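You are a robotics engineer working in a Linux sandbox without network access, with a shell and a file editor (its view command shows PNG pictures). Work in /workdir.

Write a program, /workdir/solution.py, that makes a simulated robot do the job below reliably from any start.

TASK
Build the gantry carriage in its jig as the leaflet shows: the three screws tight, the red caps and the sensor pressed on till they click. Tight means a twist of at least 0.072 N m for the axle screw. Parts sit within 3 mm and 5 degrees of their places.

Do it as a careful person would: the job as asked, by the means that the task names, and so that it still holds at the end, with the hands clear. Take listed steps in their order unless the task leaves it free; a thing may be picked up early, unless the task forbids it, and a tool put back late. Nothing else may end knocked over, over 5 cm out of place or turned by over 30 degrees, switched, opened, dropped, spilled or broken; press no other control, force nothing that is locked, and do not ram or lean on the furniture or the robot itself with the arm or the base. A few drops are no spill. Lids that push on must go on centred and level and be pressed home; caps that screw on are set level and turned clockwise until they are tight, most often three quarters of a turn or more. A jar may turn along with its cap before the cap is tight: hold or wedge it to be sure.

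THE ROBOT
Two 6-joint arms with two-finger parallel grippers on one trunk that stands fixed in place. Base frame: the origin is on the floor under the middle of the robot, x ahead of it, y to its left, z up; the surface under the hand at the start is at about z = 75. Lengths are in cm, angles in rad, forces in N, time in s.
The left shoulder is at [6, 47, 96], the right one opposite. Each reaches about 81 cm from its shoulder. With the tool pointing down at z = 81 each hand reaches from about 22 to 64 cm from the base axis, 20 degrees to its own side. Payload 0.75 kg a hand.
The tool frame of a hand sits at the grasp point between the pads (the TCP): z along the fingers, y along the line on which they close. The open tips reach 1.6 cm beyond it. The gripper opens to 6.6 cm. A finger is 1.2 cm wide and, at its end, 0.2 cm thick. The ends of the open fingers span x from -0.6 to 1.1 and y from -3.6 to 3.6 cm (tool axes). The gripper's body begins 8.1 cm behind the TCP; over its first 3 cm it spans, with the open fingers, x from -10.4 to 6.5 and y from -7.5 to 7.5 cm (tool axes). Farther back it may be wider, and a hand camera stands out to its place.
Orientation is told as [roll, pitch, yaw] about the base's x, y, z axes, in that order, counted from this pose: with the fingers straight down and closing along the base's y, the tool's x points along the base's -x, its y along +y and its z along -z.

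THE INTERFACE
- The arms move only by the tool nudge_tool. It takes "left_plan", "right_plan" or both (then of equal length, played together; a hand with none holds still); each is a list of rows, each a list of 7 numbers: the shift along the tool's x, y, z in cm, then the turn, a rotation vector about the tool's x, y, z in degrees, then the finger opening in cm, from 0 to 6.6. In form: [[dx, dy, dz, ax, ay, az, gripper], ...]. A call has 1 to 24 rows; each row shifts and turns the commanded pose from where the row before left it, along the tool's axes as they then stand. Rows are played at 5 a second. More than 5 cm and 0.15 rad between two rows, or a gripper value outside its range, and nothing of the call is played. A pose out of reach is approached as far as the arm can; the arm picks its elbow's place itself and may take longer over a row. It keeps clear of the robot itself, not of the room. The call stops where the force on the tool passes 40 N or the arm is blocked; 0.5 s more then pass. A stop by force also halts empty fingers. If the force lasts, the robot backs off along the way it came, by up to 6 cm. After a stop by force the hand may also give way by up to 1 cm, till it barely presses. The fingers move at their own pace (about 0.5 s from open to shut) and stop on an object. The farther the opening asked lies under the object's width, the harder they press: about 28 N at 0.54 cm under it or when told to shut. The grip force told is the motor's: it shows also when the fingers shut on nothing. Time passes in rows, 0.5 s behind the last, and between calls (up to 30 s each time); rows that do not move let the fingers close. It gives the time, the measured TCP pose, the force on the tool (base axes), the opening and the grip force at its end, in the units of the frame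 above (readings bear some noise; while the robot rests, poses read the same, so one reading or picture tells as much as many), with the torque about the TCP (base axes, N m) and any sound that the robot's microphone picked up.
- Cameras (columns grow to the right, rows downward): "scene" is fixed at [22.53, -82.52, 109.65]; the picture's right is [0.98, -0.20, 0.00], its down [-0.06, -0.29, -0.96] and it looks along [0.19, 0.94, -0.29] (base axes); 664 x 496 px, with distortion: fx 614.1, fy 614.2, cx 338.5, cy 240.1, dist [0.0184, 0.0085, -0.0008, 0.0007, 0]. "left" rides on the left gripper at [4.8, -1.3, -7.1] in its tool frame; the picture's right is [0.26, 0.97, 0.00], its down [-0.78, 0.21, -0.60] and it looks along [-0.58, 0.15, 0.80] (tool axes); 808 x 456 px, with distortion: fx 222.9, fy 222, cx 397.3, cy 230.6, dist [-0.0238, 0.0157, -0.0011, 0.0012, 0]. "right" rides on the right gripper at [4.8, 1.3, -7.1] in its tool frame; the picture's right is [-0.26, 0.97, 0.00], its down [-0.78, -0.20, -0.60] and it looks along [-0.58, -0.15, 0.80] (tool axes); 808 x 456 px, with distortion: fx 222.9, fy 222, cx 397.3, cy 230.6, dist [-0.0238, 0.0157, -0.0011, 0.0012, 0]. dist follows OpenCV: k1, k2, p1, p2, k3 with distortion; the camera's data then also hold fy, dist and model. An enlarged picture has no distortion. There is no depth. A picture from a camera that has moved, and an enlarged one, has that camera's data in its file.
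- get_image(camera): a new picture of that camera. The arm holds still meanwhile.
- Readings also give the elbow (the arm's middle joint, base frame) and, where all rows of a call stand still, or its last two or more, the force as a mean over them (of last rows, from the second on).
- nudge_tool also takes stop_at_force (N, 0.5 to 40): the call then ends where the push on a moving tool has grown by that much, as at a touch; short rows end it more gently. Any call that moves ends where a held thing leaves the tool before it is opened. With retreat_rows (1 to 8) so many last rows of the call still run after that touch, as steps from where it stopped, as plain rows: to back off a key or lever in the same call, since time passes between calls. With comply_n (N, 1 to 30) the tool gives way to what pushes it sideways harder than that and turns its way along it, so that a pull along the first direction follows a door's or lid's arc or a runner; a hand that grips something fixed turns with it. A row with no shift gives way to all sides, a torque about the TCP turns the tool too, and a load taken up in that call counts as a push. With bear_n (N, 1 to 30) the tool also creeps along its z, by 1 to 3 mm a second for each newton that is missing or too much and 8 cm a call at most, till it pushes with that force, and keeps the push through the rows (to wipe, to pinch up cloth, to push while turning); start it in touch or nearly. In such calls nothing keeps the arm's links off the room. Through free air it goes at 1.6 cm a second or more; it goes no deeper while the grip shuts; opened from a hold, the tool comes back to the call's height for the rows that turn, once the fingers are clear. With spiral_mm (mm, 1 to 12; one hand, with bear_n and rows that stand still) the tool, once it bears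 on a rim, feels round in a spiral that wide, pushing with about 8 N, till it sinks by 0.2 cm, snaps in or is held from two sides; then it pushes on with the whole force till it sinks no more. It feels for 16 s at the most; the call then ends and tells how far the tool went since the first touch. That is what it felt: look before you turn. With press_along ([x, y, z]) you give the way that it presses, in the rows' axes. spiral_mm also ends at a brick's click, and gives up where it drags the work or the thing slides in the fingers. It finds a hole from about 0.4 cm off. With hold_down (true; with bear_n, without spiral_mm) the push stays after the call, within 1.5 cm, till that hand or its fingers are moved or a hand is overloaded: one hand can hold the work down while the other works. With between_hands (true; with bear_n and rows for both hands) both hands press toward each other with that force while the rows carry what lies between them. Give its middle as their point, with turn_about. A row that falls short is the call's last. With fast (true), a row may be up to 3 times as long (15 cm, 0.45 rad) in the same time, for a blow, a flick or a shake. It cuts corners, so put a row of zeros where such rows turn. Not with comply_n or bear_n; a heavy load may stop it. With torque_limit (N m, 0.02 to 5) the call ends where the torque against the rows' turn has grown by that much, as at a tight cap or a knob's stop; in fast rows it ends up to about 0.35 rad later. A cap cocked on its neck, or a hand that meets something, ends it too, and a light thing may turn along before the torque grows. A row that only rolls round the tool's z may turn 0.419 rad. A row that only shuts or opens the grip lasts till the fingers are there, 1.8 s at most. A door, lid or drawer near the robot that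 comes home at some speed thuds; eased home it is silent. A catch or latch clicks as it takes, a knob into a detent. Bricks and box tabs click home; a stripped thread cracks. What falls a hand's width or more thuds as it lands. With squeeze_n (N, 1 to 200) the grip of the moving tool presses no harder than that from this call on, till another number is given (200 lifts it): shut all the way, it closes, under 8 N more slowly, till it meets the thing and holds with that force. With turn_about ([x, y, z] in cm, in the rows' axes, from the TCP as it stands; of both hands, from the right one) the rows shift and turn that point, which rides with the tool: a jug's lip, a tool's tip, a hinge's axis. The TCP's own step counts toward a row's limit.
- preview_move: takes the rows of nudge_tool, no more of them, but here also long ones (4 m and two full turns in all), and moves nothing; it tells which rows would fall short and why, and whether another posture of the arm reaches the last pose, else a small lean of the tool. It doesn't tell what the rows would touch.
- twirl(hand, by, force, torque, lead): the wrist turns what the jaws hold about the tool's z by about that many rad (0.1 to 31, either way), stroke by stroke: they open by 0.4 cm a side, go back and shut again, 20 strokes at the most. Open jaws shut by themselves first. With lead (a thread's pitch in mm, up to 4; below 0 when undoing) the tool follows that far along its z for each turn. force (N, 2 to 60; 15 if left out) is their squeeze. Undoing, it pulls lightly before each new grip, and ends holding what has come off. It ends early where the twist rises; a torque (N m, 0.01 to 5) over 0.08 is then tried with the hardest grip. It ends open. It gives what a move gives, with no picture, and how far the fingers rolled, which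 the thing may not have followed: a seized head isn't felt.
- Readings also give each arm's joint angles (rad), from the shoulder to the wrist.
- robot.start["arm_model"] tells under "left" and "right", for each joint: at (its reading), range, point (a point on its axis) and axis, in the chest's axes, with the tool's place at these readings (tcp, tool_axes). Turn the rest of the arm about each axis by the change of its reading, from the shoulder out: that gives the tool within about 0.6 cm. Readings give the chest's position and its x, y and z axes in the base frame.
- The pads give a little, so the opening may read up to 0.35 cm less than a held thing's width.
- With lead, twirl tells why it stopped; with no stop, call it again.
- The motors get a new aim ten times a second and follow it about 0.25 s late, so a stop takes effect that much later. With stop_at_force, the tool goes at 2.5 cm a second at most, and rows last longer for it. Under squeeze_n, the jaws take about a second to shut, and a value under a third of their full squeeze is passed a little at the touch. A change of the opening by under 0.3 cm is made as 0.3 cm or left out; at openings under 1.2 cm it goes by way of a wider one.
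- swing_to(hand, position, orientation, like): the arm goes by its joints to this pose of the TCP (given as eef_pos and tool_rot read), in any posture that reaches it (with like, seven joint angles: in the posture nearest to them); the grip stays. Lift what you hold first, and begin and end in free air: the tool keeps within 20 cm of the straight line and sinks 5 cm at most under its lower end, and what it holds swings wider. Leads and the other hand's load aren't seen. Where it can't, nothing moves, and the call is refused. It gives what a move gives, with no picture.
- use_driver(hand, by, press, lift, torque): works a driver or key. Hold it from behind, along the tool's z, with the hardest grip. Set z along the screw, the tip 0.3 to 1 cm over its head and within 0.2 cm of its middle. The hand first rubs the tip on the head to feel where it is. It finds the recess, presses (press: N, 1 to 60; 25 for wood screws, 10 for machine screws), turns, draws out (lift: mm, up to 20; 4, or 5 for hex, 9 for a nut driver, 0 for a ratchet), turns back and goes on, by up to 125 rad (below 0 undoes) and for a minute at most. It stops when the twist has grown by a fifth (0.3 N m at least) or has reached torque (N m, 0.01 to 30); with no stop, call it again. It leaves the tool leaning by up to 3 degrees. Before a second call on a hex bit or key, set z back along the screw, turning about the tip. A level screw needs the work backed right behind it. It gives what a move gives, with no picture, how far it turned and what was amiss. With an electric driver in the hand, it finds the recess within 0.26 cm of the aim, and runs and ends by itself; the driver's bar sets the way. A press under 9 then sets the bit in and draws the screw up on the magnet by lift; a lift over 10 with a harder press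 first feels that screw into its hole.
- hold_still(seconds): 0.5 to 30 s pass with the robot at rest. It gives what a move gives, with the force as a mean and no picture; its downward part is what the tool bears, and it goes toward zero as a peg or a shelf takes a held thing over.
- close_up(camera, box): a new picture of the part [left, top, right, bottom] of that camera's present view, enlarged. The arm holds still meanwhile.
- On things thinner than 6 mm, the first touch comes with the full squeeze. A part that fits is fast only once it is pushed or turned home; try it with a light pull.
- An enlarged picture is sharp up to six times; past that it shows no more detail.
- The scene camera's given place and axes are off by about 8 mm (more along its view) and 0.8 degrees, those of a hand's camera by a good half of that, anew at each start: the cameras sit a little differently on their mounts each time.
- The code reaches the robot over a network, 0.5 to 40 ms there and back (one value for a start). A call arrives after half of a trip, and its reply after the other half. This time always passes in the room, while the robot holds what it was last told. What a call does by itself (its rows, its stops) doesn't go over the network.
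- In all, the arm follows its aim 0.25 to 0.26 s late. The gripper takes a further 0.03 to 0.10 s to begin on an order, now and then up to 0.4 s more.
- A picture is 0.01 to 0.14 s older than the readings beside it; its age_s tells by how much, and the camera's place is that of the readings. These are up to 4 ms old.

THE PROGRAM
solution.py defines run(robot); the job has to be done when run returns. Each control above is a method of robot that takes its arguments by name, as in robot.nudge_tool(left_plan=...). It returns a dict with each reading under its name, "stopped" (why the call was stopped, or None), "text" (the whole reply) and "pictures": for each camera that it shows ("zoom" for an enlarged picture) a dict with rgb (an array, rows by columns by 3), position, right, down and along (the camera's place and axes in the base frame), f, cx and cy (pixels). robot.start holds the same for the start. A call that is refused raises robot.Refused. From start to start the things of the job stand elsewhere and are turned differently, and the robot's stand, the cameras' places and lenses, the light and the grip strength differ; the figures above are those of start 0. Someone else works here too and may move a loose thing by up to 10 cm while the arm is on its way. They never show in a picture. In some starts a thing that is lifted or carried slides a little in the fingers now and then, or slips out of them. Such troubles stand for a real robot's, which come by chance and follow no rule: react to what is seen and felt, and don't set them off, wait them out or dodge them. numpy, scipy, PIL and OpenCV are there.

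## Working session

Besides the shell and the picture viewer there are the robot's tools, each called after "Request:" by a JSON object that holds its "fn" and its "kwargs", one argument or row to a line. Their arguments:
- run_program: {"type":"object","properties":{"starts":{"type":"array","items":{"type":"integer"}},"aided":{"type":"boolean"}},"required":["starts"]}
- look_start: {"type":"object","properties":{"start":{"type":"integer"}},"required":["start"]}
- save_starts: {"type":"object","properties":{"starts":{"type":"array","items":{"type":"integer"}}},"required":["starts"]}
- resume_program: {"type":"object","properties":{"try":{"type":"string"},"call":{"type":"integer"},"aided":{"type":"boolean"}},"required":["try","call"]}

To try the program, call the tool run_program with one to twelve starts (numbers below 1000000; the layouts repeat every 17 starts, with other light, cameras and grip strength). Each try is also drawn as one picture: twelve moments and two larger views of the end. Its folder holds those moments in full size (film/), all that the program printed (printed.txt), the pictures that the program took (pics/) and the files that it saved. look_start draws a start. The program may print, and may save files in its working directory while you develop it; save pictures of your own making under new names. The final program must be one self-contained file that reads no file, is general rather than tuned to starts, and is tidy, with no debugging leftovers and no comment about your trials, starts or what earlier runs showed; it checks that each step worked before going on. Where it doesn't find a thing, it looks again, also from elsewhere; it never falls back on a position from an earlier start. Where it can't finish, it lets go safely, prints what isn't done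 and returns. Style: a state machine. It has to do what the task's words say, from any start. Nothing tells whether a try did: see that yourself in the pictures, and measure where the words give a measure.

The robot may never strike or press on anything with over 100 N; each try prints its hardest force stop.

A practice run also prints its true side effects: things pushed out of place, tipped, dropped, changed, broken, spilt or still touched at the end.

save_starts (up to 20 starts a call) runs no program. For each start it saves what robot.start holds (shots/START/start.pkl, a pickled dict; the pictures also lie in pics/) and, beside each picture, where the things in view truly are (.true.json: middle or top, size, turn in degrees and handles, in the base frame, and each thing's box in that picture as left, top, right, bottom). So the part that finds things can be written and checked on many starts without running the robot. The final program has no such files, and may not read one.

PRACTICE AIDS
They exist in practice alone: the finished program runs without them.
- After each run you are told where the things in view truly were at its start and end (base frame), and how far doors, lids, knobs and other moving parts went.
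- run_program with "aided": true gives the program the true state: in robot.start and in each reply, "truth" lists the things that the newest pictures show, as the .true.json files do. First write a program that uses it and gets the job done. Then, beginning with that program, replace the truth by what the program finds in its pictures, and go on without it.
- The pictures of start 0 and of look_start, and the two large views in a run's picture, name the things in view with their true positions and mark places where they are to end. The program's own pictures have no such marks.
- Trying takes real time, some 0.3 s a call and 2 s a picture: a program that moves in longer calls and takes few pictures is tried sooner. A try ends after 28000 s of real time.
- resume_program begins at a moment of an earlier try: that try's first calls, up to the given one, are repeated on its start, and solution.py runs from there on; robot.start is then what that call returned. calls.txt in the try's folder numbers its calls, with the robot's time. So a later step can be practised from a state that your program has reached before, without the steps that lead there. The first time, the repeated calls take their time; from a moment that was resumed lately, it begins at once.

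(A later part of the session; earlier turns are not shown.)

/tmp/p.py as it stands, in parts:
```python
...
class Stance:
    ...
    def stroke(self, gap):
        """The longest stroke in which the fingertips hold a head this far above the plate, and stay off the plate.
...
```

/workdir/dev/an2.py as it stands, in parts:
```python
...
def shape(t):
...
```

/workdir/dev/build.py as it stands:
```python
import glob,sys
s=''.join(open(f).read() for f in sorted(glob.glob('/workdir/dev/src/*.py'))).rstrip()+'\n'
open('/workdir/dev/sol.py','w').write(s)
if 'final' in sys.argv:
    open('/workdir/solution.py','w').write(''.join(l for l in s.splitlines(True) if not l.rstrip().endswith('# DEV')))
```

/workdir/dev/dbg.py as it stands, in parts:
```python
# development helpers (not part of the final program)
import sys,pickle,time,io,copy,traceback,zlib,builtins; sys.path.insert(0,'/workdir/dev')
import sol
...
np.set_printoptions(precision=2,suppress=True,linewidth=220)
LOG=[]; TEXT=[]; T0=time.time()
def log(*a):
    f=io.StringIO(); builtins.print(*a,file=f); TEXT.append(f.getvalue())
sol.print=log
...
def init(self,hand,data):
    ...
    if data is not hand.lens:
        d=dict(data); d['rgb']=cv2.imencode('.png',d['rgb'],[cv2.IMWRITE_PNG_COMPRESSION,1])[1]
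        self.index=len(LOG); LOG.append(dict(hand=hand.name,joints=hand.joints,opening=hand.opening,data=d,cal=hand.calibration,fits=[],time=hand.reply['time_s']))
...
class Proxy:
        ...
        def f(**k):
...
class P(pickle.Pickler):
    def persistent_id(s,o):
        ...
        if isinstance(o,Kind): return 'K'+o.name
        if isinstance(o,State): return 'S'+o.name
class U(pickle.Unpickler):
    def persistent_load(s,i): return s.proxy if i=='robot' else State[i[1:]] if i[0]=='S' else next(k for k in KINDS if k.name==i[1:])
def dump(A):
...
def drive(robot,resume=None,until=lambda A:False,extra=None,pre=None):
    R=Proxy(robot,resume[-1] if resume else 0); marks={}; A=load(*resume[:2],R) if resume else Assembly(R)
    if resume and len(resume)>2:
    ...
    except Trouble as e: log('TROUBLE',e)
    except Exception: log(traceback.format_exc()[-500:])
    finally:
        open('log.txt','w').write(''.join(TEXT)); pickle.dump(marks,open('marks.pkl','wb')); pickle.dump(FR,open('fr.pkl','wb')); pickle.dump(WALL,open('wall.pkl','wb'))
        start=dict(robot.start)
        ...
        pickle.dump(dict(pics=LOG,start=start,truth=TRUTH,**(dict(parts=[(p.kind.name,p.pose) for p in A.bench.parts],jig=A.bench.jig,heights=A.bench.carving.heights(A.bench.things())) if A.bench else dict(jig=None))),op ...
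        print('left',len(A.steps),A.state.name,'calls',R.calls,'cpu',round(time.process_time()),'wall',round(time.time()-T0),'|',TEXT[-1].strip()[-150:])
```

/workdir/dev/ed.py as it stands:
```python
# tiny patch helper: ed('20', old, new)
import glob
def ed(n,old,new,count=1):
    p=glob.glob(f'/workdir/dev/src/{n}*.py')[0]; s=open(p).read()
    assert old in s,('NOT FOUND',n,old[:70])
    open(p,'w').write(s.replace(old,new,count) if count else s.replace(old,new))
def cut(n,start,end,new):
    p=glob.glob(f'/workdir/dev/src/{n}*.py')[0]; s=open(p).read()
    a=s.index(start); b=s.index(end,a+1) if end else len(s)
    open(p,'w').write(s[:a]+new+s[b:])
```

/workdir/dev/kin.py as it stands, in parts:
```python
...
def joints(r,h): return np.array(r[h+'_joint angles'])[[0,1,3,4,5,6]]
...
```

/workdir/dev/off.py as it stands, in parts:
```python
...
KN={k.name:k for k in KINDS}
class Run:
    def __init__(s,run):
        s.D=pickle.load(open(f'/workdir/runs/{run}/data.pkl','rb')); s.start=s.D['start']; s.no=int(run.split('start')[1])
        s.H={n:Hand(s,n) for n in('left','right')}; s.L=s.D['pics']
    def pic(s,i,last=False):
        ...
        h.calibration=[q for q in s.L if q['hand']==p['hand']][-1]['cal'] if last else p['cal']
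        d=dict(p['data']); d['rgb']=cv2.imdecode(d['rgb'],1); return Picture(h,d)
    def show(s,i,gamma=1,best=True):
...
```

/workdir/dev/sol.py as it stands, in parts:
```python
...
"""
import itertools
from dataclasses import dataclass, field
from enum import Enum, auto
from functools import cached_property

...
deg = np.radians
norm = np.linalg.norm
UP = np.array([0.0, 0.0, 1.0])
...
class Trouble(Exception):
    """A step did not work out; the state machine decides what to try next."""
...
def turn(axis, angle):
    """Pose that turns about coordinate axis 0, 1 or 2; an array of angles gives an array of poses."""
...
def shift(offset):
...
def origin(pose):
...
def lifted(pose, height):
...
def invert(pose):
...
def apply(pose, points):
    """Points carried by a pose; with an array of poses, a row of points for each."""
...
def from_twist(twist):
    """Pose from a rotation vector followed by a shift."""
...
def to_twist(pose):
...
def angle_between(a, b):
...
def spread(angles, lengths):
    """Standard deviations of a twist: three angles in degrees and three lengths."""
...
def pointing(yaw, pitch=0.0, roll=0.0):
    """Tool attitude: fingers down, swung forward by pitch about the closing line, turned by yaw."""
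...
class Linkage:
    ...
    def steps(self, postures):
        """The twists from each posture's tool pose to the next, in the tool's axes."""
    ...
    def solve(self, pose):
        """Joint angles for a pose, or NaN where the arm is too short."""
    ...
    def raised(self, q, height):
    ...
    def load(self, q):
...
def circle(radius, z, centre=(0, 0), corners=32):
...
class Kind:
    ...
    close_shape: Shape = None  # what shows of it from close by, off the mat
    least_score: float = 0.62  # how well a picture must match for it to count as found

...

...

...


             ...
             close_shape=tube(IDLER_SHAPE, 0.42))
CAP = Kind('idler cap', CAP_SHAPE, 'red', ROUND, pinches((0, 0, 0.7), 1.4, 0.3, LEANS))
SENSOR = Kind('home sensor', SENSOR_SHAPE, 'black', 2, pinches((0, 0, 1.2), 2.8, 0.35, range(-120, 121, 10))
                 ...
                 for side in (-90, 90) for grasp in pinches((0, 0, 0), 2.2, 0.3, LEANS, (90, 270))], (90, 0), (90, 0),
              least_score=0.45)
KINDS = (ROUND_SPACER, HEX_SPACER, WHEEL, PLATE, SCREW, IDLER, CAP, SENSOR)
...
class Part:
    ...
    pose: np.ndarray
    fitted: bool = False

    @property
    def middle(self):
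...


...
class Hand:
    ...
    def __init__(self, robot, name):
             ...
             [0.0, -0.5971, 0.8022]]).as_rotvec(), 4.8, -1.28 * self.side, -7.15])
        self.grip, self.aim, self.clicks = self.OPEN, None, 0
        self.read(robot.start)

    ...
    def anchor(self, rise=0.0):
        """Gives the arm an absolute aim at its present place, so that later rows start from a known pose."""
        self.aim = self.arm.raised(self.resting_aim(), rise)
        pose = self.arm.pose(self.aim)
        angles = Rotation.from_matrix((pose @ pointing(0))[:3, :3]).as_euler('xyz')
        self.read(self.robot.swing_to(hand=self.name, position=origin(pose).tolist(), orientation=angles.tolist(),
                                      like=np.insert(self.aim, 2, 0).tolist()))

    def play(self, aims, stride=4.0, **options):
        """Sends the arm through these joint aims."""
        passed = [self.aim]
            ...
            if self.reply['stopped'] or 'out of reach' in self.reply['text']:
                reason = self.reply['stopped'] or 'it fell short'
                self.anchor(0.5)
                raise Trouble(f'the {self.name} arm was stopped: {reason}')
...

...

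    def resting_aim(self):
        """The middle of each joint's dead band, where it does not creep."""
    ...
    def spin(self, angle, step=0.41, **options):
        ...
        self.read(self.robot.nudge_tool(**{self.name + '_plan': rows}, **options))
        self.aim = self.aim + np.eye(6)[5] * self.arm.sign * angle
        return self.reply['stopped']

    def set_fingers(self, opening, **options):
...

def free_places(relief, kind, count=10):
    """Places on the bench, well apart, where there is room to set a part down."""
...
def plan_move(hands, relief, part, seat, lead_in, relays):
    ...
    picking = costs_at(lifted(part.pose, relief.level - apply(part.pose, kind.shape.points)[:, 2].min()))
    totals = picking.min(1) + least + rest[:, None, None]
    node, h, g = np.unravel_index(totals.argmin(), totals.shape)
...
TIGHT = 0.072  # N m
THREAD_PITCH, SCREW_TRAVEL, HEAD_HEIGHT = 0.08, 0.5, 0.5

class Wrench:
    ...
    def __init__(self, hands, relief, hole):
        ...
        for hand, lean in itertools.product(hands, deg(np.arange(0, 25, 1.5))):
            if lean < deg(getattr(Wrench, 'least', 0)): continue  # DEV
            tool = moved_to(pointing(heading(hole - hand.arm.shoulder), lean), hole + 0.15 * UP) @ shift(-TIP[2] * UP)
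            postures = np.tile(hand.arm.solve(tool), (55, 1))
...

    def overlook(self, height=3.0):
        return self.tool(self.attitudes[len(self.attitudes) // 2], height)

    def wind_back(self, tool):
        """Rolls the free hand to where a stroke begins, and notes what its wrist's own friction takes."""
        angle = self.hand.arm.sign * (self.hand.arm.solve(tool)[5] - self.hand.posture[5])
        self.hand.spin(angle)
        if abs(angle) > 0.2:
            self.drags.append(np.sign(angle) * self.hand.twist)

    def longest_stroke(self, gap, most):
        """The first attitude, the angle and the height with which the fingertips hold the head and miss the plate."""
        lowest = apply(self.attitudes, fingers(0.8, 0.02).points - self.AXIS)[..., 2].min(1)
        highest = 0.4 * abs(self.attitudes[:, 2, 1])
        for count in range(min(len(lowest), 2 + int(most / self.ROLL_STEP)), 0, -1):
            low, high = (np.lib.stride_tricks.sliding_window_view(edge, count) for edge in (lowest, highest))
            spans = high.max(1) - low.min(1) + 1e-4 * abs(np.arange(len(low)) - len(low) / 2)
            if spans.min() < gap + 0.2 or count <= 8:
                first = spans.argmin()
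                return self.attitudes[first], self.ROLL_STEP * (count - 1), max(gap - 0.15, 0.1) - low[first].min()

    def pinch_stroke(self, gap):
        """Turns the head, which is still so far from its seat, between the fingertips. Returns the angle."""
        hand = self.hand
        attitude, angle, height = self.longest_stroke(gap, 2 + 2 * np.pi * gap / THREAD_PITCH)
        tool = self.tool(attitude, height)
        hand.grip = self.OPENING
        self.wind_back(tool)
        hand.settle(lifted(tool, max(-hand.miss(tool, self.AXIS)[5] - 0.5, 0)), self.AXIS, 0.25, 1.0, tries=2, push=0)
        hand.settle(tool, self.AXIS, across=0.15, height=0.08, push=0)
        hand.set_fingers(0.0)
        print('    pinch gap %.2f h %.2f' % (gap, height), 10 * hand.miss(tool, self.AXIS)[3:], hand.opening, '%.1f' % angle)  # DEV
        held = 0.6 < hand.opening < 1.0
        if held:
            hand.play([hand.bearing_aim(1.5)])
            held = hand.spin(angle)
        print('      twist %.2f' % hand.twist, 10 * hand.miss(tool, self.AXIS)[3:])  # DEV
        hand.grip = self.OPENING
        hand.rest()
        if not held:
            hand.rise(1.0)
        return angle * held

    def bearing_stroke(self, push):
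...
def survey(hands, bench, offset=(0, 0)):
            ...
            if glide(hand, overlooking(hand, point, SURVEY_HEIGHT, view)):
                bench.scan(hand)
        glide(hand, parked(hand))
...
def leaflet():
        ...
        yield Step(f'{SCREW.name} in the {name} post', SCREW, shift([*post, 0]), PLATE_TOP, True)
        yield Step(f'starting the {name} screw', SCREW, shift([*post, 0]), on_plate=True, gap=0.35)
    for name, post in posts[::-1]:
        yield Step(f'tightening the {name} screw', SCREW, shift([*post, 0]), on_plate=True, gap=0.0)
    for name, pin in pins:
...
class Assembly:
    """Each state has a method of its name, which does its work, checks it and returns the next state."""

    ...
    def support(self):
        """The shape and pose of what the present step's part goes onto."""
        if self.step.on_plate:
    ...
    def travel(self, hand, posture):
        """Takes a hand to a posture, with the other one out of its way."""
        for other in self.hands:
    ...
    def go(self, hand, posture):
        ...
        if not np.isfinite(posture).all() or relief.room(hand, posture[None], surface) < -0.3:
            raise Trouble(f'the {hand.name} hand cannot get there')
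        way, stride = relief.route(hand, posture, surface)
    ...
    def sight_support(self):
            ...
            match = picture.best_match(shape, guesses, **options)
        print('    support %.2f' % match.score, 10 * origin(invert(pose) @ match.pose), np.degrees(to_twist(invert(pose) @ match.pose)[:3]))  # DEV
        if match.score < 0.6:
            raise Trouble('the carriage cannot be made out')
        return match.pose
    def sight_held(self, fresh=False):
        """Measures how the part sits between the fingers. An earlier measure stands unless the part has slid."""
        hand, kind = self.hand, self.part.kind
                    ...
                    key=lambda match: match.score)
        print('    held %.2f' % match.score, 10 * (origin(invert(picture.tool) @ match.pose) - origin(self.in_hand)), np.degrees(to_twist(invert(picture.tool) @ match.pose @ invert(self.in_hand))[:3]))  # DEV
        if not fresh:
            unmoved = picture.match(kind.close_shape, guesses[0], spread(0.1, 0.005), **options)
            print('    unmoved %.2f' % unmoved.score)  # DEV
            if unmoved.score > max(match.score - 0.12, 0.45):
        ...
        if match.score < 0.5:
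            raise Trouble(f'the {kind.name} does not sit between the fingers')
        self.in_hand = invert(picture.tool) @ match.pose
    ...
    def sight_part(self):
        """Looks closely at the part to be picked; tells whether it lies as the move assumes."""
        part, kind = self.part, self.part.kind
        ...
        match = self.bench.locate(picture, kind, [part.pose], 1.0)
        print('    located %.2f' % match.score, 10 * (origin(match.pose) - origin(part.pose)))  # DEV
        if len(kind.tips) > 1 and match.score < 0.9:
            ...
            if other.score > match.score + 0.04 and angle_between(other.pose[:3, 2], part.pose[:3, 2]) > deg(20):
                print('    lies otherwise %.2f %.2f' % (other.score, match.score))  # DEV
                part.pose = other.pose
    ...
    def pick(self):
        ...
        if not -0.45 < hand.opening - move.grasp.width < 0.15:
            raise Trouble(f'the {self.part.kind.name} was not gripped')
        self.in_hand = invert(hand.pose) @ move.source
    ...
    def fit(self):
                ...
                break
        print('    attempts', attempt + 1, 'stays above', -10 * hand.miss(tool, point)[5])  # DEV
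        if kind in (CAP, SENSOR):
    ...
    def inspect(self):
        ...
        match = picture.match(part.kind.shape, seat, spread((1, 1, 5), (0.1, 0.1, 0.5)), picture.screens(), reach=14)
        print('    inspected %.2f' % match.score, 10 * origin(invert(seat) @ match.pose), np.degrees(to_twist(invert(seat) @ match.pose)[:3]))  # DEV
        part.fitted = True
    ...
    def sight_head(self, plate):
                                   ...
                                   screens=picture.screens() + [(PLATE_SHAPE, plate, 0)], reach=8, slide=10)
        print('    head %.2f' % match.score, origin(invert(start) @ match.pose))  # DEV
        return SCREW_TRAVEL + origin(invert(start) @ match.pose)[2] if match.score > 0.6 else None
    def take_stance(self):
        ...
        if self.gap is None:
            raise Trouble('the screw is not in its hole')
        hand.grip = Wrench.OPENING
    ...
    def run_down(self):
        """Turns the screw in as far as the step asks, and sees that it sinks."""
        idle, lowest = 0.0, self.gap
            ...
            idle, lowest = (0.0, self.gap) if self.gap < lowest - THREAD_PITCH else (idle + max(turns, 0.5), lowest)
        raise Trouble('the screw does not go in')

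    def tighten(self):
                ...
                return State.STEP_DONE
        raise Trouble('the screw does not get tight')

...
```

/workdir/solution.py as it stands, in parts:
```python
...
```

```bash
cd /workdir/dev; cat > p8.py <<'EOF'
from ed import *
# ---- hand
cut('40','        self.aim = self.arm.raised(self.resting_aim(), rise)','    def play','''        aim = self.arm.raised(self.resting_aim(), rise)
        pose = self.arm.pose(aim)
        angles = Rotation.from_matrix((pose @ pointing(0))[:3, :3]).as_euler('xyz')
        self.read(self.robot.swing_to(hand=self.name, position=origin(pose).tolist(), orientation=angles.tolist(),
                                      like=np.insert(aim, 2, 0).tolist()))
        self.aim = aim

''')
ed('40','''                reason = self.reply['stopped'] or 'it fell short'
''','''                reason, self.aim = self.reply['stopped'] or 'it fell short', self.joints
''')
ed('40','''        self.aim = self.aim + np.eye(6)[5] * self.arm.sign * angle
        return self.reply['stopped']
''','''        stopped = self.reply['stopped']
        self.aim = self.joints if stopped else self.aim + np.eye(6)[5] * self.arm.sign * angle
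        return stopped or ''
''')
ed('40','self.grip, self.aim, self.clicks = self.OPEN, None, 0','self.grip, self.aim, self.clicks = self.OPEN, None, 0')
# ---- wrench
cut('75','    def wind_back','','''    def wind_back(self, tool):
        """Rolls the free hand to where a stroke begins, and notes what its wrist's own friction takes."""
        hand = self.hand
        angle = hand.arm.sign * (hand.arm.solve(tool)[5] - hand.posture[5])
        if hand.spin(angle):
            hand.anchor(0.5)
        elif abs(angle) > 0.2:
            self.drags.append(np.sign(angle) * hand.twist)

    def pinch_stroke(self, gap):
        """Turns the head, which is still so far from its seat, between the fingertips.

        Returns the angle, and whether the screw was felt to reach its seat.
        """
        hand, span = self.hand, self.ROLL_STEP * (len(self.attitudes) - 1)
        lowest = apply(self.attitudes, fingers(0.8, 0.02).points - self.AXIS)[..., 2].min()
        tool = self.tool(self.attitudes[0], max(gap - 0.15, 0) + 0.03 - lowest)
        hand.grip = self.OPENING
        self.wind_back(tool)
        hand.settle(lifted(tool, max(-hand.miss(tool, self.AXIS)[5] - 0.5, 0)), self.AXIS, 0.25, 1.0, tries=2, push=0)
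        hand.settle(tool, self.AXIS, across=0.15, height=0.08, push=0)
        hand.set_fingers(0.0)
        print('    pinch gap %.2f' % gap, 10 * hand.miss(tool, self.AXIS)[3:], hand.opening, '%.1f' % span)  # DEV
        start, stopped = hand.joints[5], 'the head was missed'
        if 0.6 < hand.opening < 1.0:
            hand.bear(-1.5 * UP)
            stopped = hand.spin(span, **(dict(torque_limit=TIGHT / 2) if gap < 0.15 else {}))
        angle = abs(hand.joints[5] - start)
        print('      twist %.2f angle %.1f' % (hand.twist, angle), hand.opening, 10 * (apply(hand.pose, self.AXIS) - apply(tool, self.AXIS)))  # DEV
        hand.grip = self.OPENING
        hand.rest()
        if stopped:
            hand.anchor(0.6)
        return angle, 'torque' in stopped

    def bearing_stroke(self):
        """Bears on the seated head with the ends of both fingers and turns them. Returns the twist that it took.

        The fingers stay a little apart, so that they rub on the rim of the head and keep out of its recess.
        """
        hand, point = self.hand, np.array([0.2, 0.0, TIP[2]])
        level = min(self.attitudes[3:-3], key=lambda attitude: abs(attitude[2, 1]))
        tool = self.tool(level @ turn(2, -0.25), HEAD_HEIGHT, point)
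        hand.rise(max(hand.miss(tool, point)[5] + 0.8, 0.1))
        self.wind_back(tool)
        hand.grip = 0.55
        hand.follow([hand.arm.solve(lifted(tool, 0.8))], push=0)
        hand.settle(lifted(tool, 0.2), point, across=0.05, height=0.1, tries=8, push=0)
        hand.step_towards(lifted(tool, -0.05), point, push=2)
        hand.bear(23 * tool[:3, 2])
        before = hand.miss(tool, point)[3:]
        stopped = hand.spin(0.5, step=0.04, torque_limit=1.25 * TIGHT)
        twist = 1.25 * TIGHT if 'torque' in stopped else hand.twist - np.mean(self.drags or 0.08)
        after = hand.miss(tool, point)[3:]
        print('    bearing twist %.3f drag %.3f' % (twist, np.mean(self.drags or 0.08)), 10 * before, 10 * after, hand.opening, hand.force)  # DEV
        hand.anchor()
        hand.anchor(0.9)
        on_head = max(abs(before[2]), abs(after[2])) < 0.25 and norm(after[:2]) < 0.35 and norm(after - before) < 0.2
        return twist if on_head else None


''')
ed('75','''            if lean < deg(getattr(Wrench, 'least', 0)): continue  # DEV
''','')
ed('75','0.08, 0.5, 0.5','0.08, 0.5, 0.48')
# ---- planning
ed('25','''    fitted: bool = False
''','''    fitted: bool = False
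    failed_grasps: list = field(default_factory=list)  # tool poses
''')
ed('70','''    totals = picking.min(1)''','''    for failed in part.failed_grasps:
        tools = part.pose @ kind.symmetries[:, None] @ np.array([grasp.pose for grasp in kind.grasps])
        picking += 2.5 * np.exp(-3 * ((tools - failed)[..., :3, :3] ** 2).sum((2, 3)))
    totals = picking.min(1)''')
ed('70','''def free_places(''','''def pressing_grasp(hands, relief, kind, seat):
    """The hand, the opening and the tool's pose in the part's frame with which to press a part into its seat."""
    opening = {CAP: 0.0, SENSOR: 1.7}.get(kind, 1.25)
    grasps = [grasp for lean in LEANS
              for grasp in pinches(2 * kind.middle, opening - GAP, 0, [lean], offsets=[-0.35 * np.sign(lean)])]
    costs = np.array([grasp_costs(hand, relief, replace(kind, grasps=grasps), lifted(seat, 0.2), HOVER) for hand in hands])
    costs += np.abs(LEANS) / 8
    if not np.isfinite(costs.min()):
        raise Trouble(f'no hand has room to press the {kind.name}')
    h, symmetry, g = np.unravel_index(costs.argmin(), costs.shape)
    return hands[h], opening, kind.symmetries[symmetry] @ grasps[g].pose


def free_places(''')
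ed('10','import dataclass, field','import dataclass, field, replace')
EOF
python3 p8.py
cat > src/90_assembly.py <<'EOF'
# ---------------------------------------------------------------------------------- state machine

class State(Enum):
    PREPARE = auto()
    NEXT_STEP = auto()
    SEARCH = auto()
    PLAN = auto()
    APPROACH = auto()
    PICK = auto()
    SET_DOWN = auto()
    FIT = auto()
    PRESS = auto()
    INSPECT = auto()
    LAY_PLATE = auto()
    INSPECT_PLATE = auto()
    SHIFT_PLATE = auto()
    TAKE_STANCE = auto()
    RUN_DOWN = auto()
    TIGHTEN = auto()
    STEP_DONE = auto()
    RECOVER = auto()
    FINISH = auto()
    DONE = auto()


class Assembly:
    """Each state has a method of its name, which does its work, checks it and returns the next state."""
    # How often a state may be entered for one step of the leaflet before the job is given up.
    PATIENCE = {State.PREPARE: 3, State.SEARCH: 4, State.PLAN: 25, State.PRESS: 5, State.SHIFT_PLATE: 5,
                State.RUN_DOWN: 12, State.RECOVER: 12}

    def __init__(self, robot):
        self.robot = robot
        self.hands = [Hand(robot, 'left'), Hand(robot, 'right')]
        self.steps = list(leaflet())
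        self.state, self.visits = State.PREPARE, Counter()
        self.step, self.hand = self.steps[0], self.hands[0]
        self.bench = self.move = self.part = self.wrench = self.plate = None
        self.in_hand = None  # the held part's pose in the tool frame
        self.gap = None  # how far the present screw is from its seat

    def advance(self):
        self.visits[self.state] += 1
        if self.visits[self.state] > self.PATIENCE.get(self.state, np.inf):
            self.state = State.FINISH
        try:
            self.state = getattr(self, self.state.name.lower())()
        except (Trouble, self.robot.Refused) as trouble:
            print(f'{self.step.name}: {trouble}')
            self.state = State.DONE if self.state is State.FINISH else State.RECOVER

    # .................................................................................... moving

    @property
    def support(self):
        """The shape and pose of what the present step's part goes onto."""
        if self.step.on_plate:
            return PLATE_SHAPE, next(part.pose for part in self.bench.parts if part.kind is PLATE and part.fitted)
        return JIG, self.bench.jig

    def travel(self, hand, posture):
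        """Takes a hand to a posture, with the other one out of its way."""
        for other in self.hands:
            if other is not hand and abs(other.posture - parked(other)).max() > 0.1:
                self.go(other, parked(other))
        self.go(hand, posture)

    def go(self, hand, posture):
        held = self.part if self.in_hand is not None and hand is self.hand else None
        surface = gripper_cloud(hand, max(hand.grip, hand.opening))
        if held:
            points = held.kind.shape.points
            surface = np.vstack([surface, cloud(apply(self.in_hand, points[::1 + len(points) // 60]), 0.3, 0.3)])
        relief = Relief(self.bench, held)
        if not np.isfinite(posture).all() or relief.room(hand, posture[None], surface) < -0.3:
            raise Trouble(f'the {hand.name} hand cannot get there')
        way, stride = relief.route(hand, posture, surface)
        print('      way', origin(hand.arm.pose(way)).round().tolist(), stride)  # DEV
        hand.follow(way, stride=stride)
        hand.rest()

    def holds_part(self):
        return self.in_hand is not None and -0.45 < self.hand.opening - self.move.grasp.width < 0.3

    def grip_part(self, pose):
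        """Shuts the fingers on the part, which lies at this pose."""
        hand, grasp = self.hand, self.move.grasp
        hand.set_fingers(0.0)
        print('    gripped', hand.opening, 10 * hand.miss(pose @ grasp.pose, TIP)[3:])  # DEV
        if not -0.45 < hand.opening - grasp.width < 0.15:
            raise Trouble(f'the {self.part.kind.name} was not gripped')
        in_hand = invert(hand.pose) @ pose
        self.in_hand = shift([0, -apply(in_hand, apply(grasp.pose, TIP))[1], 0]) @ in_hand

    def let_go(self):
        self.part.pose = self.hand.pose @ self.in_hand
        self.hand.set_fingers(self.move.grasp.width + GAP)
        self.in_hand = None

    # ................................................................................... looking

    def sight(self, picture, shape, pose):
        """Where the jig or the plate, which is thought to be at this pose, shows in a picture."""
        if self.in_hand is not None:
            self.part.pose = self.hand.pose @ self.in_hand
        options = dict(sigma=spread(0.5, 0.6), screens=self.bench.screens(picture, shape), reach=6)
        match = picture.match(shape, pose, slide=12, **options)
        if match.score < 0.8:
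            guesses = [match.pose, *shift(np.vstack([circle(0.35, 0, corners=6), circle(0.7, 0, corners=8)])) @ pose]
            match = picture.best_match(shape, guesses, **options)
        print('    support %.2f' % match.score, 10 * origin(invert(pose) @ match.pose), np.degrees(to_twist(invert(pose) @ match.pose)[:3]))  # DEV
        if match.score < 0.6:
            raise Trouble('the carriage cannot be made out')
        return match.pose

    def sight_support(self):
        return self.sight(self.hand.look(), *self.support)

    def pictures_past_plate(self, tool):
        """Pictures from either side of a tool pose, from which the plate hides the jig."""
        for side in (-11, 11):
            for reach in (1, 0.7):
                try:
                    self.travel(self.hand, self.hand.arm.solve(tool @ shift([0, reach * side, 0])))
                except Trouble:
                    continue
                yield self.hand.look()
                break

    def sight_part(self):
        """Looks closely at the part to be picked; tells whether it lies as the move assumes."""
        part, kind = self.part, self.part.kind
        picture = self.hand.zoom(part.middle + lathe([(kind.radius + 0.8, z) for z in (-0.8, 0.8)]))
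        match = self.bench.locate(picture, kind, [part.pose], 1.0, part)
        print('    located %.2f' % match.score, 10 * (origin(match.pose) - origin(part.pose)))  # DEV
        if len(kind.tips) > 1 and match.score < 0.9:
            place = np.r_[apply(match.pose, kind.middle)[:2], self.bench.level]
            other = self.bench.locate(picture, kind, kind.guesses(place, 0), 0.5, part)
            if other.score > match.score + 0.04 and angle_between(other.pose[:3, 2], part.pose[:3, 2]) > deg(20):
                print('    lies otherwise %.2f %.2f' % (other.score, match.score))  # DEV
                part.pose = other.pose
                return False
        if match.score < kind.least_score - 0.07:
            self.bench.parts.remove(part)
            self.bench.scan(self.hand)
            return False
        self.move.source, part.pose = match.pose @ invert(part.pose) @ self.move.source, match.pose
        return True

    def sight_held(self, fresh=False):
        """Measures how the part sits between the fingers. An earlier measure stands unless the part has slid."""
        hand, kind = self.hand, self.part.kind
        if not self.holds_part():
            raise Trouble(f'the {kind.name} has slipped out of the fingers')
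        picture = hand.zoom(apply(hand.pose @ self.in_hand, kind.middle + 1.6 * (kind.shape.points - kind.middle)))
        pivot, scale = picture.tool @ shift(apply(self.in_hand @ self.move.grasp.pose, TIP)), picture.focal[0] / 10
        options = dict(screens=picture.screens(0.08), pivot=pivot, reach=int(0.07 * scale) + 3)
        crosswise = np.cross(self.in_hand[:3, 2], [0, 1, 0])
        sways, offsets = ((0, -10, 10), (0, -0.1, 0.1)) if kind is SCREW else ((0,), (0,))
        guesses = [pivot @ from_twist(np.r_[deg(sway * crosswise + [0, pitch, 0]), offset, 0, 0]) @ invert(pivot)
                   @ picture.tool @ self.in_hand for pitch in (0, -10, 10) for sway in sways for offset in offsets]
        play = 6 if kind is SCREW else 1
        match = max((picture.best_match(kind.close_shape, guesses[::every], spread((play, 6, play), (0.2, 0.04, 0.08)),
                                        slide=int(slide * scale), **options) for slide, every in ((0, 1), (0.35, len(offsets)))),
                    key=lambda match: match.score)
        print('    held %.2f' % match.score, 10 * (origin(invert(picture.tool) @ match.pose) - origin(self.in_hand)), np.degrees(to_twist(invert(picture.tool) @ match.pose @ invert(self.in_hand))[:3]))  # DEV
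        if not fresh:
            unmoved = picture.match(kind.close_shape, guesses[0], spread(0.1, 0.005), **options)
            print('    unmoved %.2f' % unmoved.score)  # DEV
            if unmoved.score > max(match.score - 0.12, 0.45):
                return
        if match.score < 0.5:
            raise Trouble(f'the {kind.name} does not sit between the fingers')
        self.in_hand = invert(picture.tool) @ match.pose

    def sight_head(self):
        """How far the screw has still to go down, or None if it does not show."""
        start = self.plate @ self.step.place
        picture = self.hand.zoom(apply(start, lathe([(1.0, 0.3), (1.0, 1.8)])))
        match = picture.best_match(SCREW_SHAPE, lifted(start, -np.linspace(0, SCREW_TRAVEL, 4)), spread(1, (0.08, 0.08, 0.2)),
                                   screens=picture.screens() + [(PLATE_SHAPE, self.plate, 0)], reach=8, slide=10)
        print('    head %.2f' % match.score, origin(invert(start) @ match.pose))  # DEV
        return SCREW_TRAVEL + origin(invert(start) @ match.pose)[2] if match.score > 0.6 else None

    # .................................................................................... states

    def prepare(self):
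        self.bench = None
        bench = Bench(calibrate(self.hands).jig)
        survey(self.hands, bench)
        self.bench = bench
        print('parts', [len(self.bench.loose(kind)) for kind in KINDS])  # DEV
        return State.NEXT_STEP

    def next_step(self):
        if not self.steps:
            return State.FINISH
        self.step, self.move = self.steps[0], None
        return State.PLAN if self.step.gap is None else State.TAKE_STANCE

    def search(self):
        """Surveys the bench again, each time from other places."""
        for hand in self.hands:
            self.go(hand, parked(hand))
        count = self.visits[State.SEARCH]
        if count == 3:
            self.bench.parts = [part for part in self.bench.parts if part.fitted]
        survey(self.hands, self.bench, 4 * np.array([np.cos(2.4 * count), np.sin(2.4 * count)]))
        return State.PLAN

    def plan(self):
        seat = self.support[1] @ self.step.place
        for relays in (False, True):
            moves = [plan_move(self.hands, Relief(self.bench, part), part, seat, self.step.lead_in, relays)
                     for part in self.bench.loose(self.step.kind)]
            self.move = min(moves, key=lambda move: move.cost, default=None)
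            if moves and self.move.cost < (np.inf if relays else RELAY_COST + 2):
                self.hand, self.part = self.move.hand, self.move.part
                print('    move', self.hand.name, self.move.final, '%.1f' % self.move.cost, origin(self.move.source), origin(self.move.target), 'tilts', [round(np.degrees(angle_between((p @ self.move.grasp.pose)[:3, 2], -UP))) for p in (self.move.source, self.move.target)])  # DEV
                return State.APPROACH
        print('    no move for', [part.middle for part in self.bench.loose(self.step.kind)])  # DEV
        self.move = None
        return State.SEARCH

    def approach(self):
        hand, move = self.hand, self.move
        hand.grip = move.grasp.width + GAP
        self.travel(hand, hand.arm.solve(lifted(move.source @ move.grasp.pose, HOVER)))
        planned = self.part.pose
        self.bench.scan(hand)
        move.source = self.part.pose @ invert(planned) @ move.source
        return State.PICK if self.part in self.bench.parts and self.sight_part() else State.PLAN

    def pick(self):
        hand, move = self.hand, self.move
        hand.settle(lifted(move.source @ move.grasp.pose, 1.3), across=0.2, height=0.3)
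        if self.part.kind is SCREW:
            hand.rest()
            if not self.sight_part():
                return State.PLAN
        tool = move.source @ move.grasp.pose
        hand.step_towards(lifted(tool, 0.5))
        if self.part.kind is SCREW:
            # It lies so low that the fingertips have to graze the mat.
            spare = apply(tool, fingers(0, 0.3).points)[:, 2].min() - apply(move.source, SCREW_SHAPE.points)[:, 2].min()
            hand.settle(lifted(tool, 0.3 - spare), across=0.12, height=0.25, tries=3)
            tool = lifted(tool, -spare)
            hand.step_towards(lifted(tool, -0.15), push=0)
        hand.settle(tool, across=0.15 if self.part.kind is SCREW else 0.1, height=0.1, tries=4, push=0)
        self.grip_part(move.source)
        hand.rise(HOVER)
        hand.rest()
        self.sight_held(fresh=True)
        return State.SET_DOWN if not move.final else State.LAY_PLATE if self.part.kind is PLATE else State.FIT

    def set_down(self):
        hand, tool = self.hand, self.move.target @ invert(self.in_hand)
        self.travel(hand, hand.arm.solve(lifted(tool, HOVER)))
        with suppress(Trouble):
            self.sight_held()
        tool = self.move.target @ invert(self.in_hand)
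        for rise in (1.5, 0.6, 0.2, -0.1):
            hand.step_towards(lifted(tool, rise), push=0)
        self.let_go()
        hand.rise(HOVER)
        return State.PLAN

    def feel_in(self, tool):
        """Lowers the held part onto its post or into its hole until the tool is at this pose; tells whether it went."""
        hand, point, lead_in = self.hand, origin(self.in_hand), self.step.lead_in
        hand.settle(lifted(tool, lead_in + 0.25), point, across=0.12, height=0.12, tries=3)
        for depth in (0.45, 1.0):
            if depth < lead_in and hand.wobble_towards(lifted(tool, lead_in - depth), point, 0.1) > depth / 2:
                return False
        if self.part.kind.clicks:
            hand.wobble_towards(tool, point, 0.05)
            return True
        return any(hand.wobble_towards(lifted(tool, -0.2), point, radius) < 0.45 for radius in (0.05, 0.12, 0.2))

    def fit(self):
        hand, kind, lead_in = self.hand, self.part.kind, self.step.lead_in
        place = invert(self.support[1]) @ self.move.target
        self.travel(hand, hand.arm.solve(lifted(self.move.target @ invert(self.in_hand), lead_in + 1.5)))
        hand.clicks = 0
        for attempt in range(12):
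            self.sight_held()
            aside = 0.05 * np.sqrt(max(attempt - 2, 0)) * np.array([np.cos(2.4 * attempt), np.sin(2.4 * attempt), 0])
            tool = shift(aside) @ self.sight_support() @ place @ invert(self.in_hand)
            if self.feel_in(tool):
                print('    attempts', attempt + 1, 'stays above', -10 * hand.miss(tool, origin(self.in_hand))[5])  # DEV
                self.let_go()
                self.part.pose, self.part.fitted = self.move.target, True
                hand.rise(lead_in + 1.5)
                return State.PRESS if kind.clicks else State.INSPECT
            hand.rise(hand.miss(tool, origin(self.in_hand))[5] + lead_in + 0.8)
            hand.rest()
        raise Trouble(f'the {kind.name} does not go on')

    def press(self):
        """Presses the part home from above, harder and harder until it clicks."""
        kind = self.part.kind
        heard = self.hand.clicks
        hand, opening, grasp = pressing_grasp(self.hands, Relief(self.bench, self.part), kind, self.part.pose)
        self.hand, hand.grip, hand.clicks = hand, opening, heard
        place = invert(self.support[1]) @ self.part.pose @ grasp
        self.travel(hand, hand.arm.solve(lifted(self.part.pose @ grasp, self.step.lead_in + 1.5)))
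        tool = self.sight_support() @ place
        hand.settle(lifted(tool, self.step.lead_in + 0.2), across=0.08, height=0.15)
        hand.step_towards(lifted(tool, self.step.lead_in / 2), push=0)
        hand.step_towards(tool, push=2)
        with suppress(Trouble):
            for push in (10, 16, 21, 25, 28, 31) if kind.clicks else (4, 8):
                heard = hand.clicks
                hand.bear(-push * UP, rows=3)
                print('    push', hand.name, push, 10 * hand.miss(tool, TIP)[3:], hand.force, hand.clicks)  # DEV
                if heard:
                    break
        hand.anchor()
        hand.rise(self.step.lead_in + 1.5)
        hand.grip = 3.5
        return State.INSPECT

    def inspect(self):
        """Sees that the part sits in its place."""
        hand, kind = self.hand, self.part.kind
        hand.rest()
        if kind is SCREW:
            return State.STEP_DONE
        seat = self.sight_support() @ self.step.place
        picture = hand.zoom(apply(seat, kind.middle + 1.5 * (kind.shape.points - kind.middle)))
        match = picture.best_match(kind.shape, lifted(seat, np.array([0, 0.5])), spread((1, 1, 5), (0.1, 0.1, 0.5)),
                                   screens=picture.screens(), reach=14)
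        print('    inspected %.2f' % match.score, 10 * origin(invert(seat) @ match.pose), np.degrees(to_twist(invert(seat) @ match.pose)[:3]), hand.clicks)  # DEV
        if kind.clicks and hand.clicks:
            return State.STEP_DONE
        if match.score < 0.4:
            self.bench.parts.remove(self.part)
            raise Trouble(f'the {kind.name} is not in its place')
        return State.PRESS if kind.clicks or origin(invert(seat) @ match.pose)[2] > 0.4 else State.STEP_DONE

    def lower_plate(self, jig):
        hand, point = self.hand, origin(self.in_hand)
        tool = jig @ self.step.place @ invert(self.in_hand)
        hand.settle(lifted(tool, 0.25), point, across=0.05, height=0.15, tries=6)
        hand.step_towards(lifted(tool, -0.05), point, push=1)
        hand.settle(tool, point, across=0.04, height=0.2, tries=4, push=1)
        print('    laid', 10 * hand.miss(tool, point)[3:], np.degrees(hand.miss(tool, point)[:3]))  # DEV
        self.let_go()
        self.part.pose, self.part.fitted = self.move.target, True
        hand.rise(HOVER)
        return State.INSPECT_PLATE

    def lay_plate(self):
        hand, jig = self.hand, self.bench.jig
        hover = lifted(self.move.target @ invert(self.in_hand), 1.5)
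        sightings = [to_twist(invert(jig) @ self.sight(picture, JIG, jig)) for picture in self.pictures_past_plate(hover)]
        self.travel(hand, hand.arm.solve(hover))
        self.sight_held()
        return self.lower_plate(jig @ from_twist(np.mean(sightings or [np.zeros(6)], 0)))

    def inspect_plate(self):
        """Sees that the holes of the plate lie over the posts."""
        place, offsets = self.step.place, []
        for picture in self.pictures_past_plate(lifted(self.move.target @ self.move.grasp.pose, HOVER)):
            seat = self.sight(picture, JIG, self.bench.jig) @ place
            match = picture.match(PLATE_SHAPE, seat, spread((0.1, 0.1, 3), (0.4, 0.4, 0.03)), picture.screens(), slide=10, reach=6)
            print('    plate %.2f' % match.score, 10 * origin(invert(seat) @ match.pose), np.degrees(to_twist(invert(seat) @ match.pose)[:3]))  # DEV
            if match.score > 0.6:
                offsets.append(to_twist(invert(seat) @ match.pose) * [0, 0, 1, 1, 1, 0])
        if not offsets:
            raise Trouble('the plate cannot be seen on the posts')
        offset, holes = from_twist(np.mean(offsets, 0)), np.c_[POSTS, np.zeros(3)]
        self.part.pose = self.bench.jig @ place @ offset
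        worst = norm(apply(offset, holes) - holes, axis=1).max()
        print('    worst hole %.2f' % worst)  # DEV
        return State.SHIFT_PLATE if worst > 0.09 + 0.025 * self.visits[State.SHIFT_PLATE] else State.STEP_DONE

    def shift_plate(self):
        """Takes the plate once more and moves it by what it is off."""
        hand, grasp = self.hand, self.move.grasp.pose
        self.travel(hand, hand.arm.solve(lifted(self.part.pose @ grasp, HOVER)))
        plate = self.sight(hand.look(), PLATE_SHAPE, self.part.pose)
        jig = plate @ invert(self.part.pose) @ self.bench.jig
        hand.settle(lifted(plate @ grasp, 1.0), across=0.15, height=0.3, tries=3)
        hand.settle(plate @ grasp, across=0.05, height=0.15, push=0)
        self.grip_part(plate)
        self.part.fitted = False
        hand.rise(0.5)
        hand.rest()
        self.sight_held(fresh=True)
        return self.lower_plate(jig)

    def take_stance(self):
        hole = origin(self.step.place) + PLATE_TOP * UP
        self.part = min((part for part in self.bench.parts if part.fitted and part.kind is SCREW),
                        key=lambda part: norm(part.middle - apply(self.support[1], hole)))
        self.wrench = Wrench(self.hands, Relief(self.bench, self.part), apply(self.support[1], hole))
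        hand = self.hand = self.wrench.hand
        print('    stance', hand.name, len(self.wrench.attitudes), np.degrees(angle_between(self.wrench.attitudes[0, :3, 2], -UP)))  # DEV
        hand.grip = 2.6
        for share in (0.5, 0.25, 0.75):
            self.travel(hand, hand.arm.solve(self.wrench.overlook(3.0, share)))
            self.plate = self.sight_support()
            self.gap = self.sight_head()
            if self.gap is not None:
                self.wrench.hole = apply(self.plate, hole)
                hand.grip = Wrench.OPENING
                hand.settle(self.wrench.overlook(1.3, share), Wrench.AXIS, across=0.15, height=0.2, tries=3)
                return State.RUN_DOWN
        self.bench.parts.remove(self.part)
        self.steps.insert(0, replace(self.step, name=f'{self.step.name}, which is to be put in again', gap=None))
        raise Trouble('the screw is not in its hole')

    def run_down(self):
        """Turns the screw in as far as the step asks, and sees that it sinks."""
        idle, lowest = 0.0, self.gap
        while idle < 4:
            angle, seated = self.wrench.pinch_stroke(max(self.gap, 0))
            self.gap -= THREAD_PITCH * angle / 2 / np.pi
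            seen = self.sight_head()
            self.gap = self.gap if seen is None else (self.gap + seen) / 2
            if self.step.gap > 0 and self.gap < self.step.gap + 0.03:
                return State.STEP_DONE
            if seated or (self.gap < 0.08 and idle > 1):
                return State.TIGHTEN
            idle += max(angle / 2 / np.pi, 0.4)
            if self.gap < lowest - THREAD_PITCH / 2:
                idle, lowest = 0.0, self.gap
        raise Trouble('the screw does not go in')

    def tighten(self):
        """Gives the screw its last twist, until two strokes have found it tight."""
        tight = 0
        for _ in range(6):
            twist = self.wrench.bearing_stroke()
            if twist is None:
                continue
            if twist < TIGHT / 2 and not tight:
                return State.RUN_DOWN
            tight += twist > 1.15 * TIGHT
            if tight == 2:
                return State.STEP_DONE
        raise Trouble('the screw does not get tight')

    def step_done(self):
        if self.step.gap is not None:
            self.hand.rise(2.0)
        self.steps.pop(0)
        self.visits.clear()
        return State.NEXT_STEP

    def recover(self):
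        """Frees the hand after trouble, so that the step can be taken up again."""
        hand, move = self.hand, self.move
        if self.bench is None:
            return State.PREPARE
        if move:
            move.part.failed_grasps.append(move.source @ move.grasp.pose)
        if self.holds_part():
            hand.rise(1.0)
            move.target, move.final = move.source, False
            return State.SET_DOWN
        if self.in_hand is not None:
            self.bench.parts.remove(self.part)
            self.in_hand = None
        hand.set_fingers(min(max(hand.grip, hand.opening + GAP), Hand.OPEN))
        hand.anchor()
        hand.rise(HOVER)
        hand.rest()
        self.bench.scan(hand)
        if move and move.part.fitted and move.part in self.bench.parts:
            return State.INSPECT_PLATE if move.part.kind is PLATE else State.INSPECT
        return State.NEXT_STEP

    def finish(self):
        """Lets go of what is still held, as low as it can be lowered, and takes the hands away."""
        hand = self.hand
        if self.in_hand is not None:
            with suppress(Trouble):
                self.travel(hand, hand.arm.solve(lifted(self.move.source @ invert(self.in_hand), 1.0)))
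            with suppress(Trouble):
                hand.lower_to_touch(origin(hand.pose @ self.in_hand)[2] - self.bench.level)
            self.let_go()
        if hand.opening < 1.2:
            hand.set_fingers(1.6)
        for hand in self.hands if self.bench else ():
            hand.rise(HOVER)
            self.go(hand, parked(hand))
        return State.DONE


def run(robot):
    assembly = Assembly(robot)
    while assembly.state is not State.DONE:
        assembly.advance()
    print('Not done: ' + '; '.join(step.name for step in assembly.steps) if assembly.steps else 'The carriage is built.')
EOF
cat > p9.py <<'EOF'
from ed import *
ed('10','''import itertools
''','''import itertools
from collections import Counter
from contextlib import suppress
''')
ed('25','''    least_score: float''','''    clicks: bool = False
    least_score: float''')
ed('25','1.4, 0.3, LEANS))','1.4, 0.3, LEANS), clicks=True)')
ed('25','least_score=0.45','clicks=True, least_score=0.45')
ed('75','''    def overlook(self, height=3.0):
        return self.tool(self.attitudes[len(self.attitudes) // 2], height)''','''    def overlook(self, height, share):
        """A pose so high over the screw, at this share of a stroke."""
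        return self.tool(self.attitudes[int(share * len(self.attitudes))], height)''')
ed('40','''    def resting_aim(self):''','''    def lower_to_touch(self, most):
        self.play([self.arm.raised(self.aim, -most)], stop_at_force=12)

    def resting_aim(self):''')
ed('85','''shift([*post, 0]), on_plate=True, gap=0.35)''','''shift([*post, 0]), PLATE_TOP, True, gap=0.35)''')
ed('85','''shift([*post, 0]), on_plate=True, gap=0.0)''','''shift([*post, 0]), PLATE_TOP, True, gap=0.0)''')
ed('80','''                bench.scan(hand)''','''                bench.scan(hand)''')
EOF
python3 p9.py; python3 build.py; python3 -c "import sol"; python3 -m pyflakes sol.py 2>&1 | head
```

```text
python3.13: No module named pyflakes
```

```bash
cd /workdir/dev; python3 - <<'EOF'
s=open('dbg.py').read()
s=s.replace("d=dict(data); d['rgb']=cv2.imencode('.png',d['rgb'],[cv2.IMWRITE_PNG_COMPRESSION,1])[1]","d=dict(data); os.makedirs('img',exist_ok=True); cv2.imwrite('img/%d.jpg'%len(LOG),d['rgb'],[cv2.IMWRITE_JPEG_QUALITY,98,cv2.IMWRITE_JPEG_SAMPLING_FACTOR,cv2.IMWRITE_JPEG_SAMPLING_FACTOR_444]); d['rgb']=None")
s=s.replace("import sys,pickle,","import os,sys,pickle,")
s=s.replace("""        if isinstance(o,State): return""","""        if isinstance(o,Shape) and o in dict(JIG_FITTINGS): return 'F%d'%list(dict(JIG_FITTINGS)).index(o)
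        if isinstance(o,State): return""")
s=s.replace("else State[i[1:]] if i[0]=='S' else","else JIG_FITTINGS[int(i[1])][0] if i[0]=='F' else State[i[1:]] if i[0]=='S' else")
s=s.replace("f=io.StringIO(); builtins.print(*a,file=f); TEXT.append(f.getvalue())","f=io.StringIO(); builtins.print(*a,file=f); TEXT.append(f.getvalue()); LIVE and LIVE[0].write(f.getvalue())")
s=s.replace("LOG=[]; TEXT=[];","LOG=[]; TEXT=[]; LIVE=[];")
s=s.replace("    R=Proxy(robot,resume[-1] if resume else 0);","    LIVE.append(open('log.txt','w',buffering=1))\n    R=Proxy(robot,resume[-1] if resume else 0);")
s=s.replace("open('log.txt','w').write(''.join(TEXT)); ","")
s=s.replace("log(traceback.format_exc()[-500:])","log(traceback.format_exc()[-900:])")
s=s.replace("""'|',TEXT[-1].strip()[-150:])""","""'recov',sum(t.startswith('RECOVER') for t in TEXT),'|',TEXT[-1].strip()[-150:])""")
open('dbg.py','w').write(s)
s=open('off.py').read()
s=s.replace("s.D=pickle.load(","s.run=run; s.D=pickle.load(")
s=s.replace("d['rgb']=cv2.imdecode(d['rgb'],1);","d['rgb']=cv2.imread(f'/workdir/runs/{s.run}/img/{i}.jpg') if d['rgb'] is None else cv2.imdecode(d['rgb'],1);")
open('off.py','w').write(s)
EOF
cat > t7.py <<'EOF'
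# offline planning check on surveyed benches: whole sequence
from dbg import *
import sol
sol.print=lambda *a:None
for run in sys.argv[1:]:
    M=pickle.load(open(f'/workdir/runs/{run}/marks.pkl','rb')) ; D=pickle.load(open(f'/workdir/runs/{run}/data.pkl','rb'))
    from off import Run,KN
    R=Run(run); hands=list(R.H.values())
    B=Bench(D['jig']); B.parts=[Part(KN[n],p) for n,p in D['parts']]
    for i,p in enumerate(R.L):
        if np.any(p['data'].get('dist',0)) and p['cal'].any(): P=R.pic(i); B.follow(P); B.carving.add(P,P.silhouette(B.things(jig_slide=B.jig_slide),4))
    for h in hands: h.calibration=np.zeros(18); h.joints=parked(h)
    out=''; t0=time.time()
    for s in leaflet():
        seat=(B.jig@shift(4.5*UP) if s.on_plate else B.jig)@s.place; nm=s.kind.name.split()[-1][:2]
        if s.gap is not None:
            if s.gap:
                hole=origin(seat)+0.6*UP; part=min(B.parts,key=lambda p:norm(p.middle-hole))
                try: w=Wrench(hands,Relief(B,part),hole); out+=' [%s %d %.0f]'%(w.hand.name[0],len(w.attitudes),np.degrees(angle_between(w.attitudes[0,:3,2],-UP)))
                except Trouble as e: out+=' [NO STANCE]'
            continue
        out+=' '+nm+':'
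        for hop in range(4):
            if not B.loose(s.kind): out+='NONE'; break
            for relay in (0,1):
                m=min((plan_move(hands,Relief(B,p),p,seat,s.lead_in,relay) for p in B.loose(s.kind)),key=lambda m:m.cost)
                if m.cost<RELAY_COST+2: break
            if not np.isfinite(m.cost): out+='INF%s'%[p.middle[:2].round().tolist() for p in B.loose(s.kind)]; m.part.pose=seat; m.part.fitted=True; break
            h=m.hand; out+='%s%.0f'%(h.name[0],m.cost)
            try:
                rel=Relief(B,m.part); c=gripper_cloud(h,m.grasp.width+GAP); h.joints=parked(h)
                for T in (lifted(m.source@m.grasp.pose,HOVER),lifted(m.target@m.grasp.pose,s.lead_in+1.5 if m.final else HOVER)):
                    q=h.arm.solve(T); rel.route(h,q,c); h.joints=q
            except Trouble as e: out+='(NOWAY)'
            m.part.pose=m.target; m.part.fitted=m.final
            if m.final:
                if s.kind.clicks:
                    try: hh,o,g=pressing_grasp(hands,Relief(B,m.part),s.kind,m.part.pose); out+='{%s%.0f}'%(hh.name[0],np.degrees(angle_between(g[:3,2],-UP)))
                    except Trouble: out+='{NOPRESS}'
                break
    print(run,out,'%.0fs'%(time.time()-t0),flush=True)
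EOF
(python3 t7.py 049_start{105,110,112,11} > /tmp/a.txt 2>&1 &  python3 t7.py 049_start{115,116,117,111} > /tmp/b.txt 2>&1; wait; cat /tmp/a.txt /tmp/b.txt)
```

```text
049_start105  sp:l1 sp:l3 sp:l2 wh:l1 wh:l3 wh:NONE sp:l5 sp:INF[[56.0, -5.0]] sp:l3 pl:l1 sc:l9l3 [l 55 0] sc:r10r4 [l 55 9] sc:r10l3 [l 55 0] id:r6 id:l8 se:INF[[33.0, -16.0]] ca:r4{l0} ca:r8{l5} 14s
049_start110  sp:r3 sp:r5 sp:r2 wh:l2 wh:l5 wh:l3 sp:l3 sp:INF[[65.0, -16.0]] sp:r5 pl:l3 sc:l10l4 [r 55 12] sc:r9r3 [r 55 0] sc:l10r3 [r 55 0] id:r1 id:r1 se:INF[[35.0, -26.0]] ca:r2{r10} ca:r6{r0} 13s
049_start112  sp:r1 sp:r1 sp:l3 wh:r1 wh:l5 wh:l3 sp:r1 sp:r1 sp:r3 pl:r2 sc:r13l4 [r 55 0] sc:r20l10r3 [r 55 0] sc:INF[[32.0, -10.0], [52.0, -18.0], [53.0, -18.0]] [r 55 0] id:r1 id:INF[[58.0, -33.0]] se:INF[[31.0, -24.0]] ca:r1{r0} ca:r4{r0} 23s
049_start11  sp:l1 sp:l2 sp:l2 wh:l1 wh:l1 wh:l1 sp:l1 sp:l2 sp:INF[[60.0, 3.0]] pl:l1 sc:r9l3 [l 55 0] sc:r4 [l 55 7] sc:r4 [l 55 0] id:l1 id:INF[[56.0, -0.0]] se:INF[[55.0, 10.0]] ca:l1{l0} ca:r2{l0} 9s
049_start115  sp:l3 sp:r2 sp:l2 wh:l2 wh:l5 wh:l2 sp:l3 sp:r4 sp:l3 pl:l3 sc:r9 [r 55 12] sc:r10r3 [r 55 0] sc:l15r3 [r 55 0] id:r2 id:r3 se:INF[[42.0, -19.0]] ca:r2{r10} ca:r1{r0} 12s
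049_start116  sp:l2 sp:r2 sp:l2 wh:l1 wh:r1 wh:l1 sp:l2 sp:r4 sp:l3 pl:l1 sc:r11l4 [l 55 0] sc:r11r3 [r 55 0] sc:INF[[57.0, -1.0]] [l 55 0] id:l2 id:r1 se:NONE ca:r2{l0} ca:r2{r0} 11s
049_start117  sp:l2 sp:r1 sp:r2 wh:l1 wh:r1 wh:l1 sp:l2 sp:l4 sp:l2 pl:l2 sc:r11l3 [l 55 3] sc:r11r3 [r 55 0] sc:INF[[54.0, -14.0]] [r 55 0] id:r1 id:r3 se:INF[[46.0, -18.0]] ca:r1{r0} ca:r4{r0} 12s
049_start111  sp:r2 sp:r2 sp:r2 wh:r1 wh:r2 wh:l2 sp:l3 sp:l7 sp:r3 pl:l4 sc:r13l4 [r 55 0] sc:INF[[48.0, -3.0], [40.0, -25.0], [48.0, -25.0]] [r 55 0] sc:INF[[40.0, -25.0], [48.0, -25.0]] [r 55 0] id:r1 id:r0 se:INF[[25.0, -16.0]] ca:r1{r0} ca:r2{r0} 14s
```

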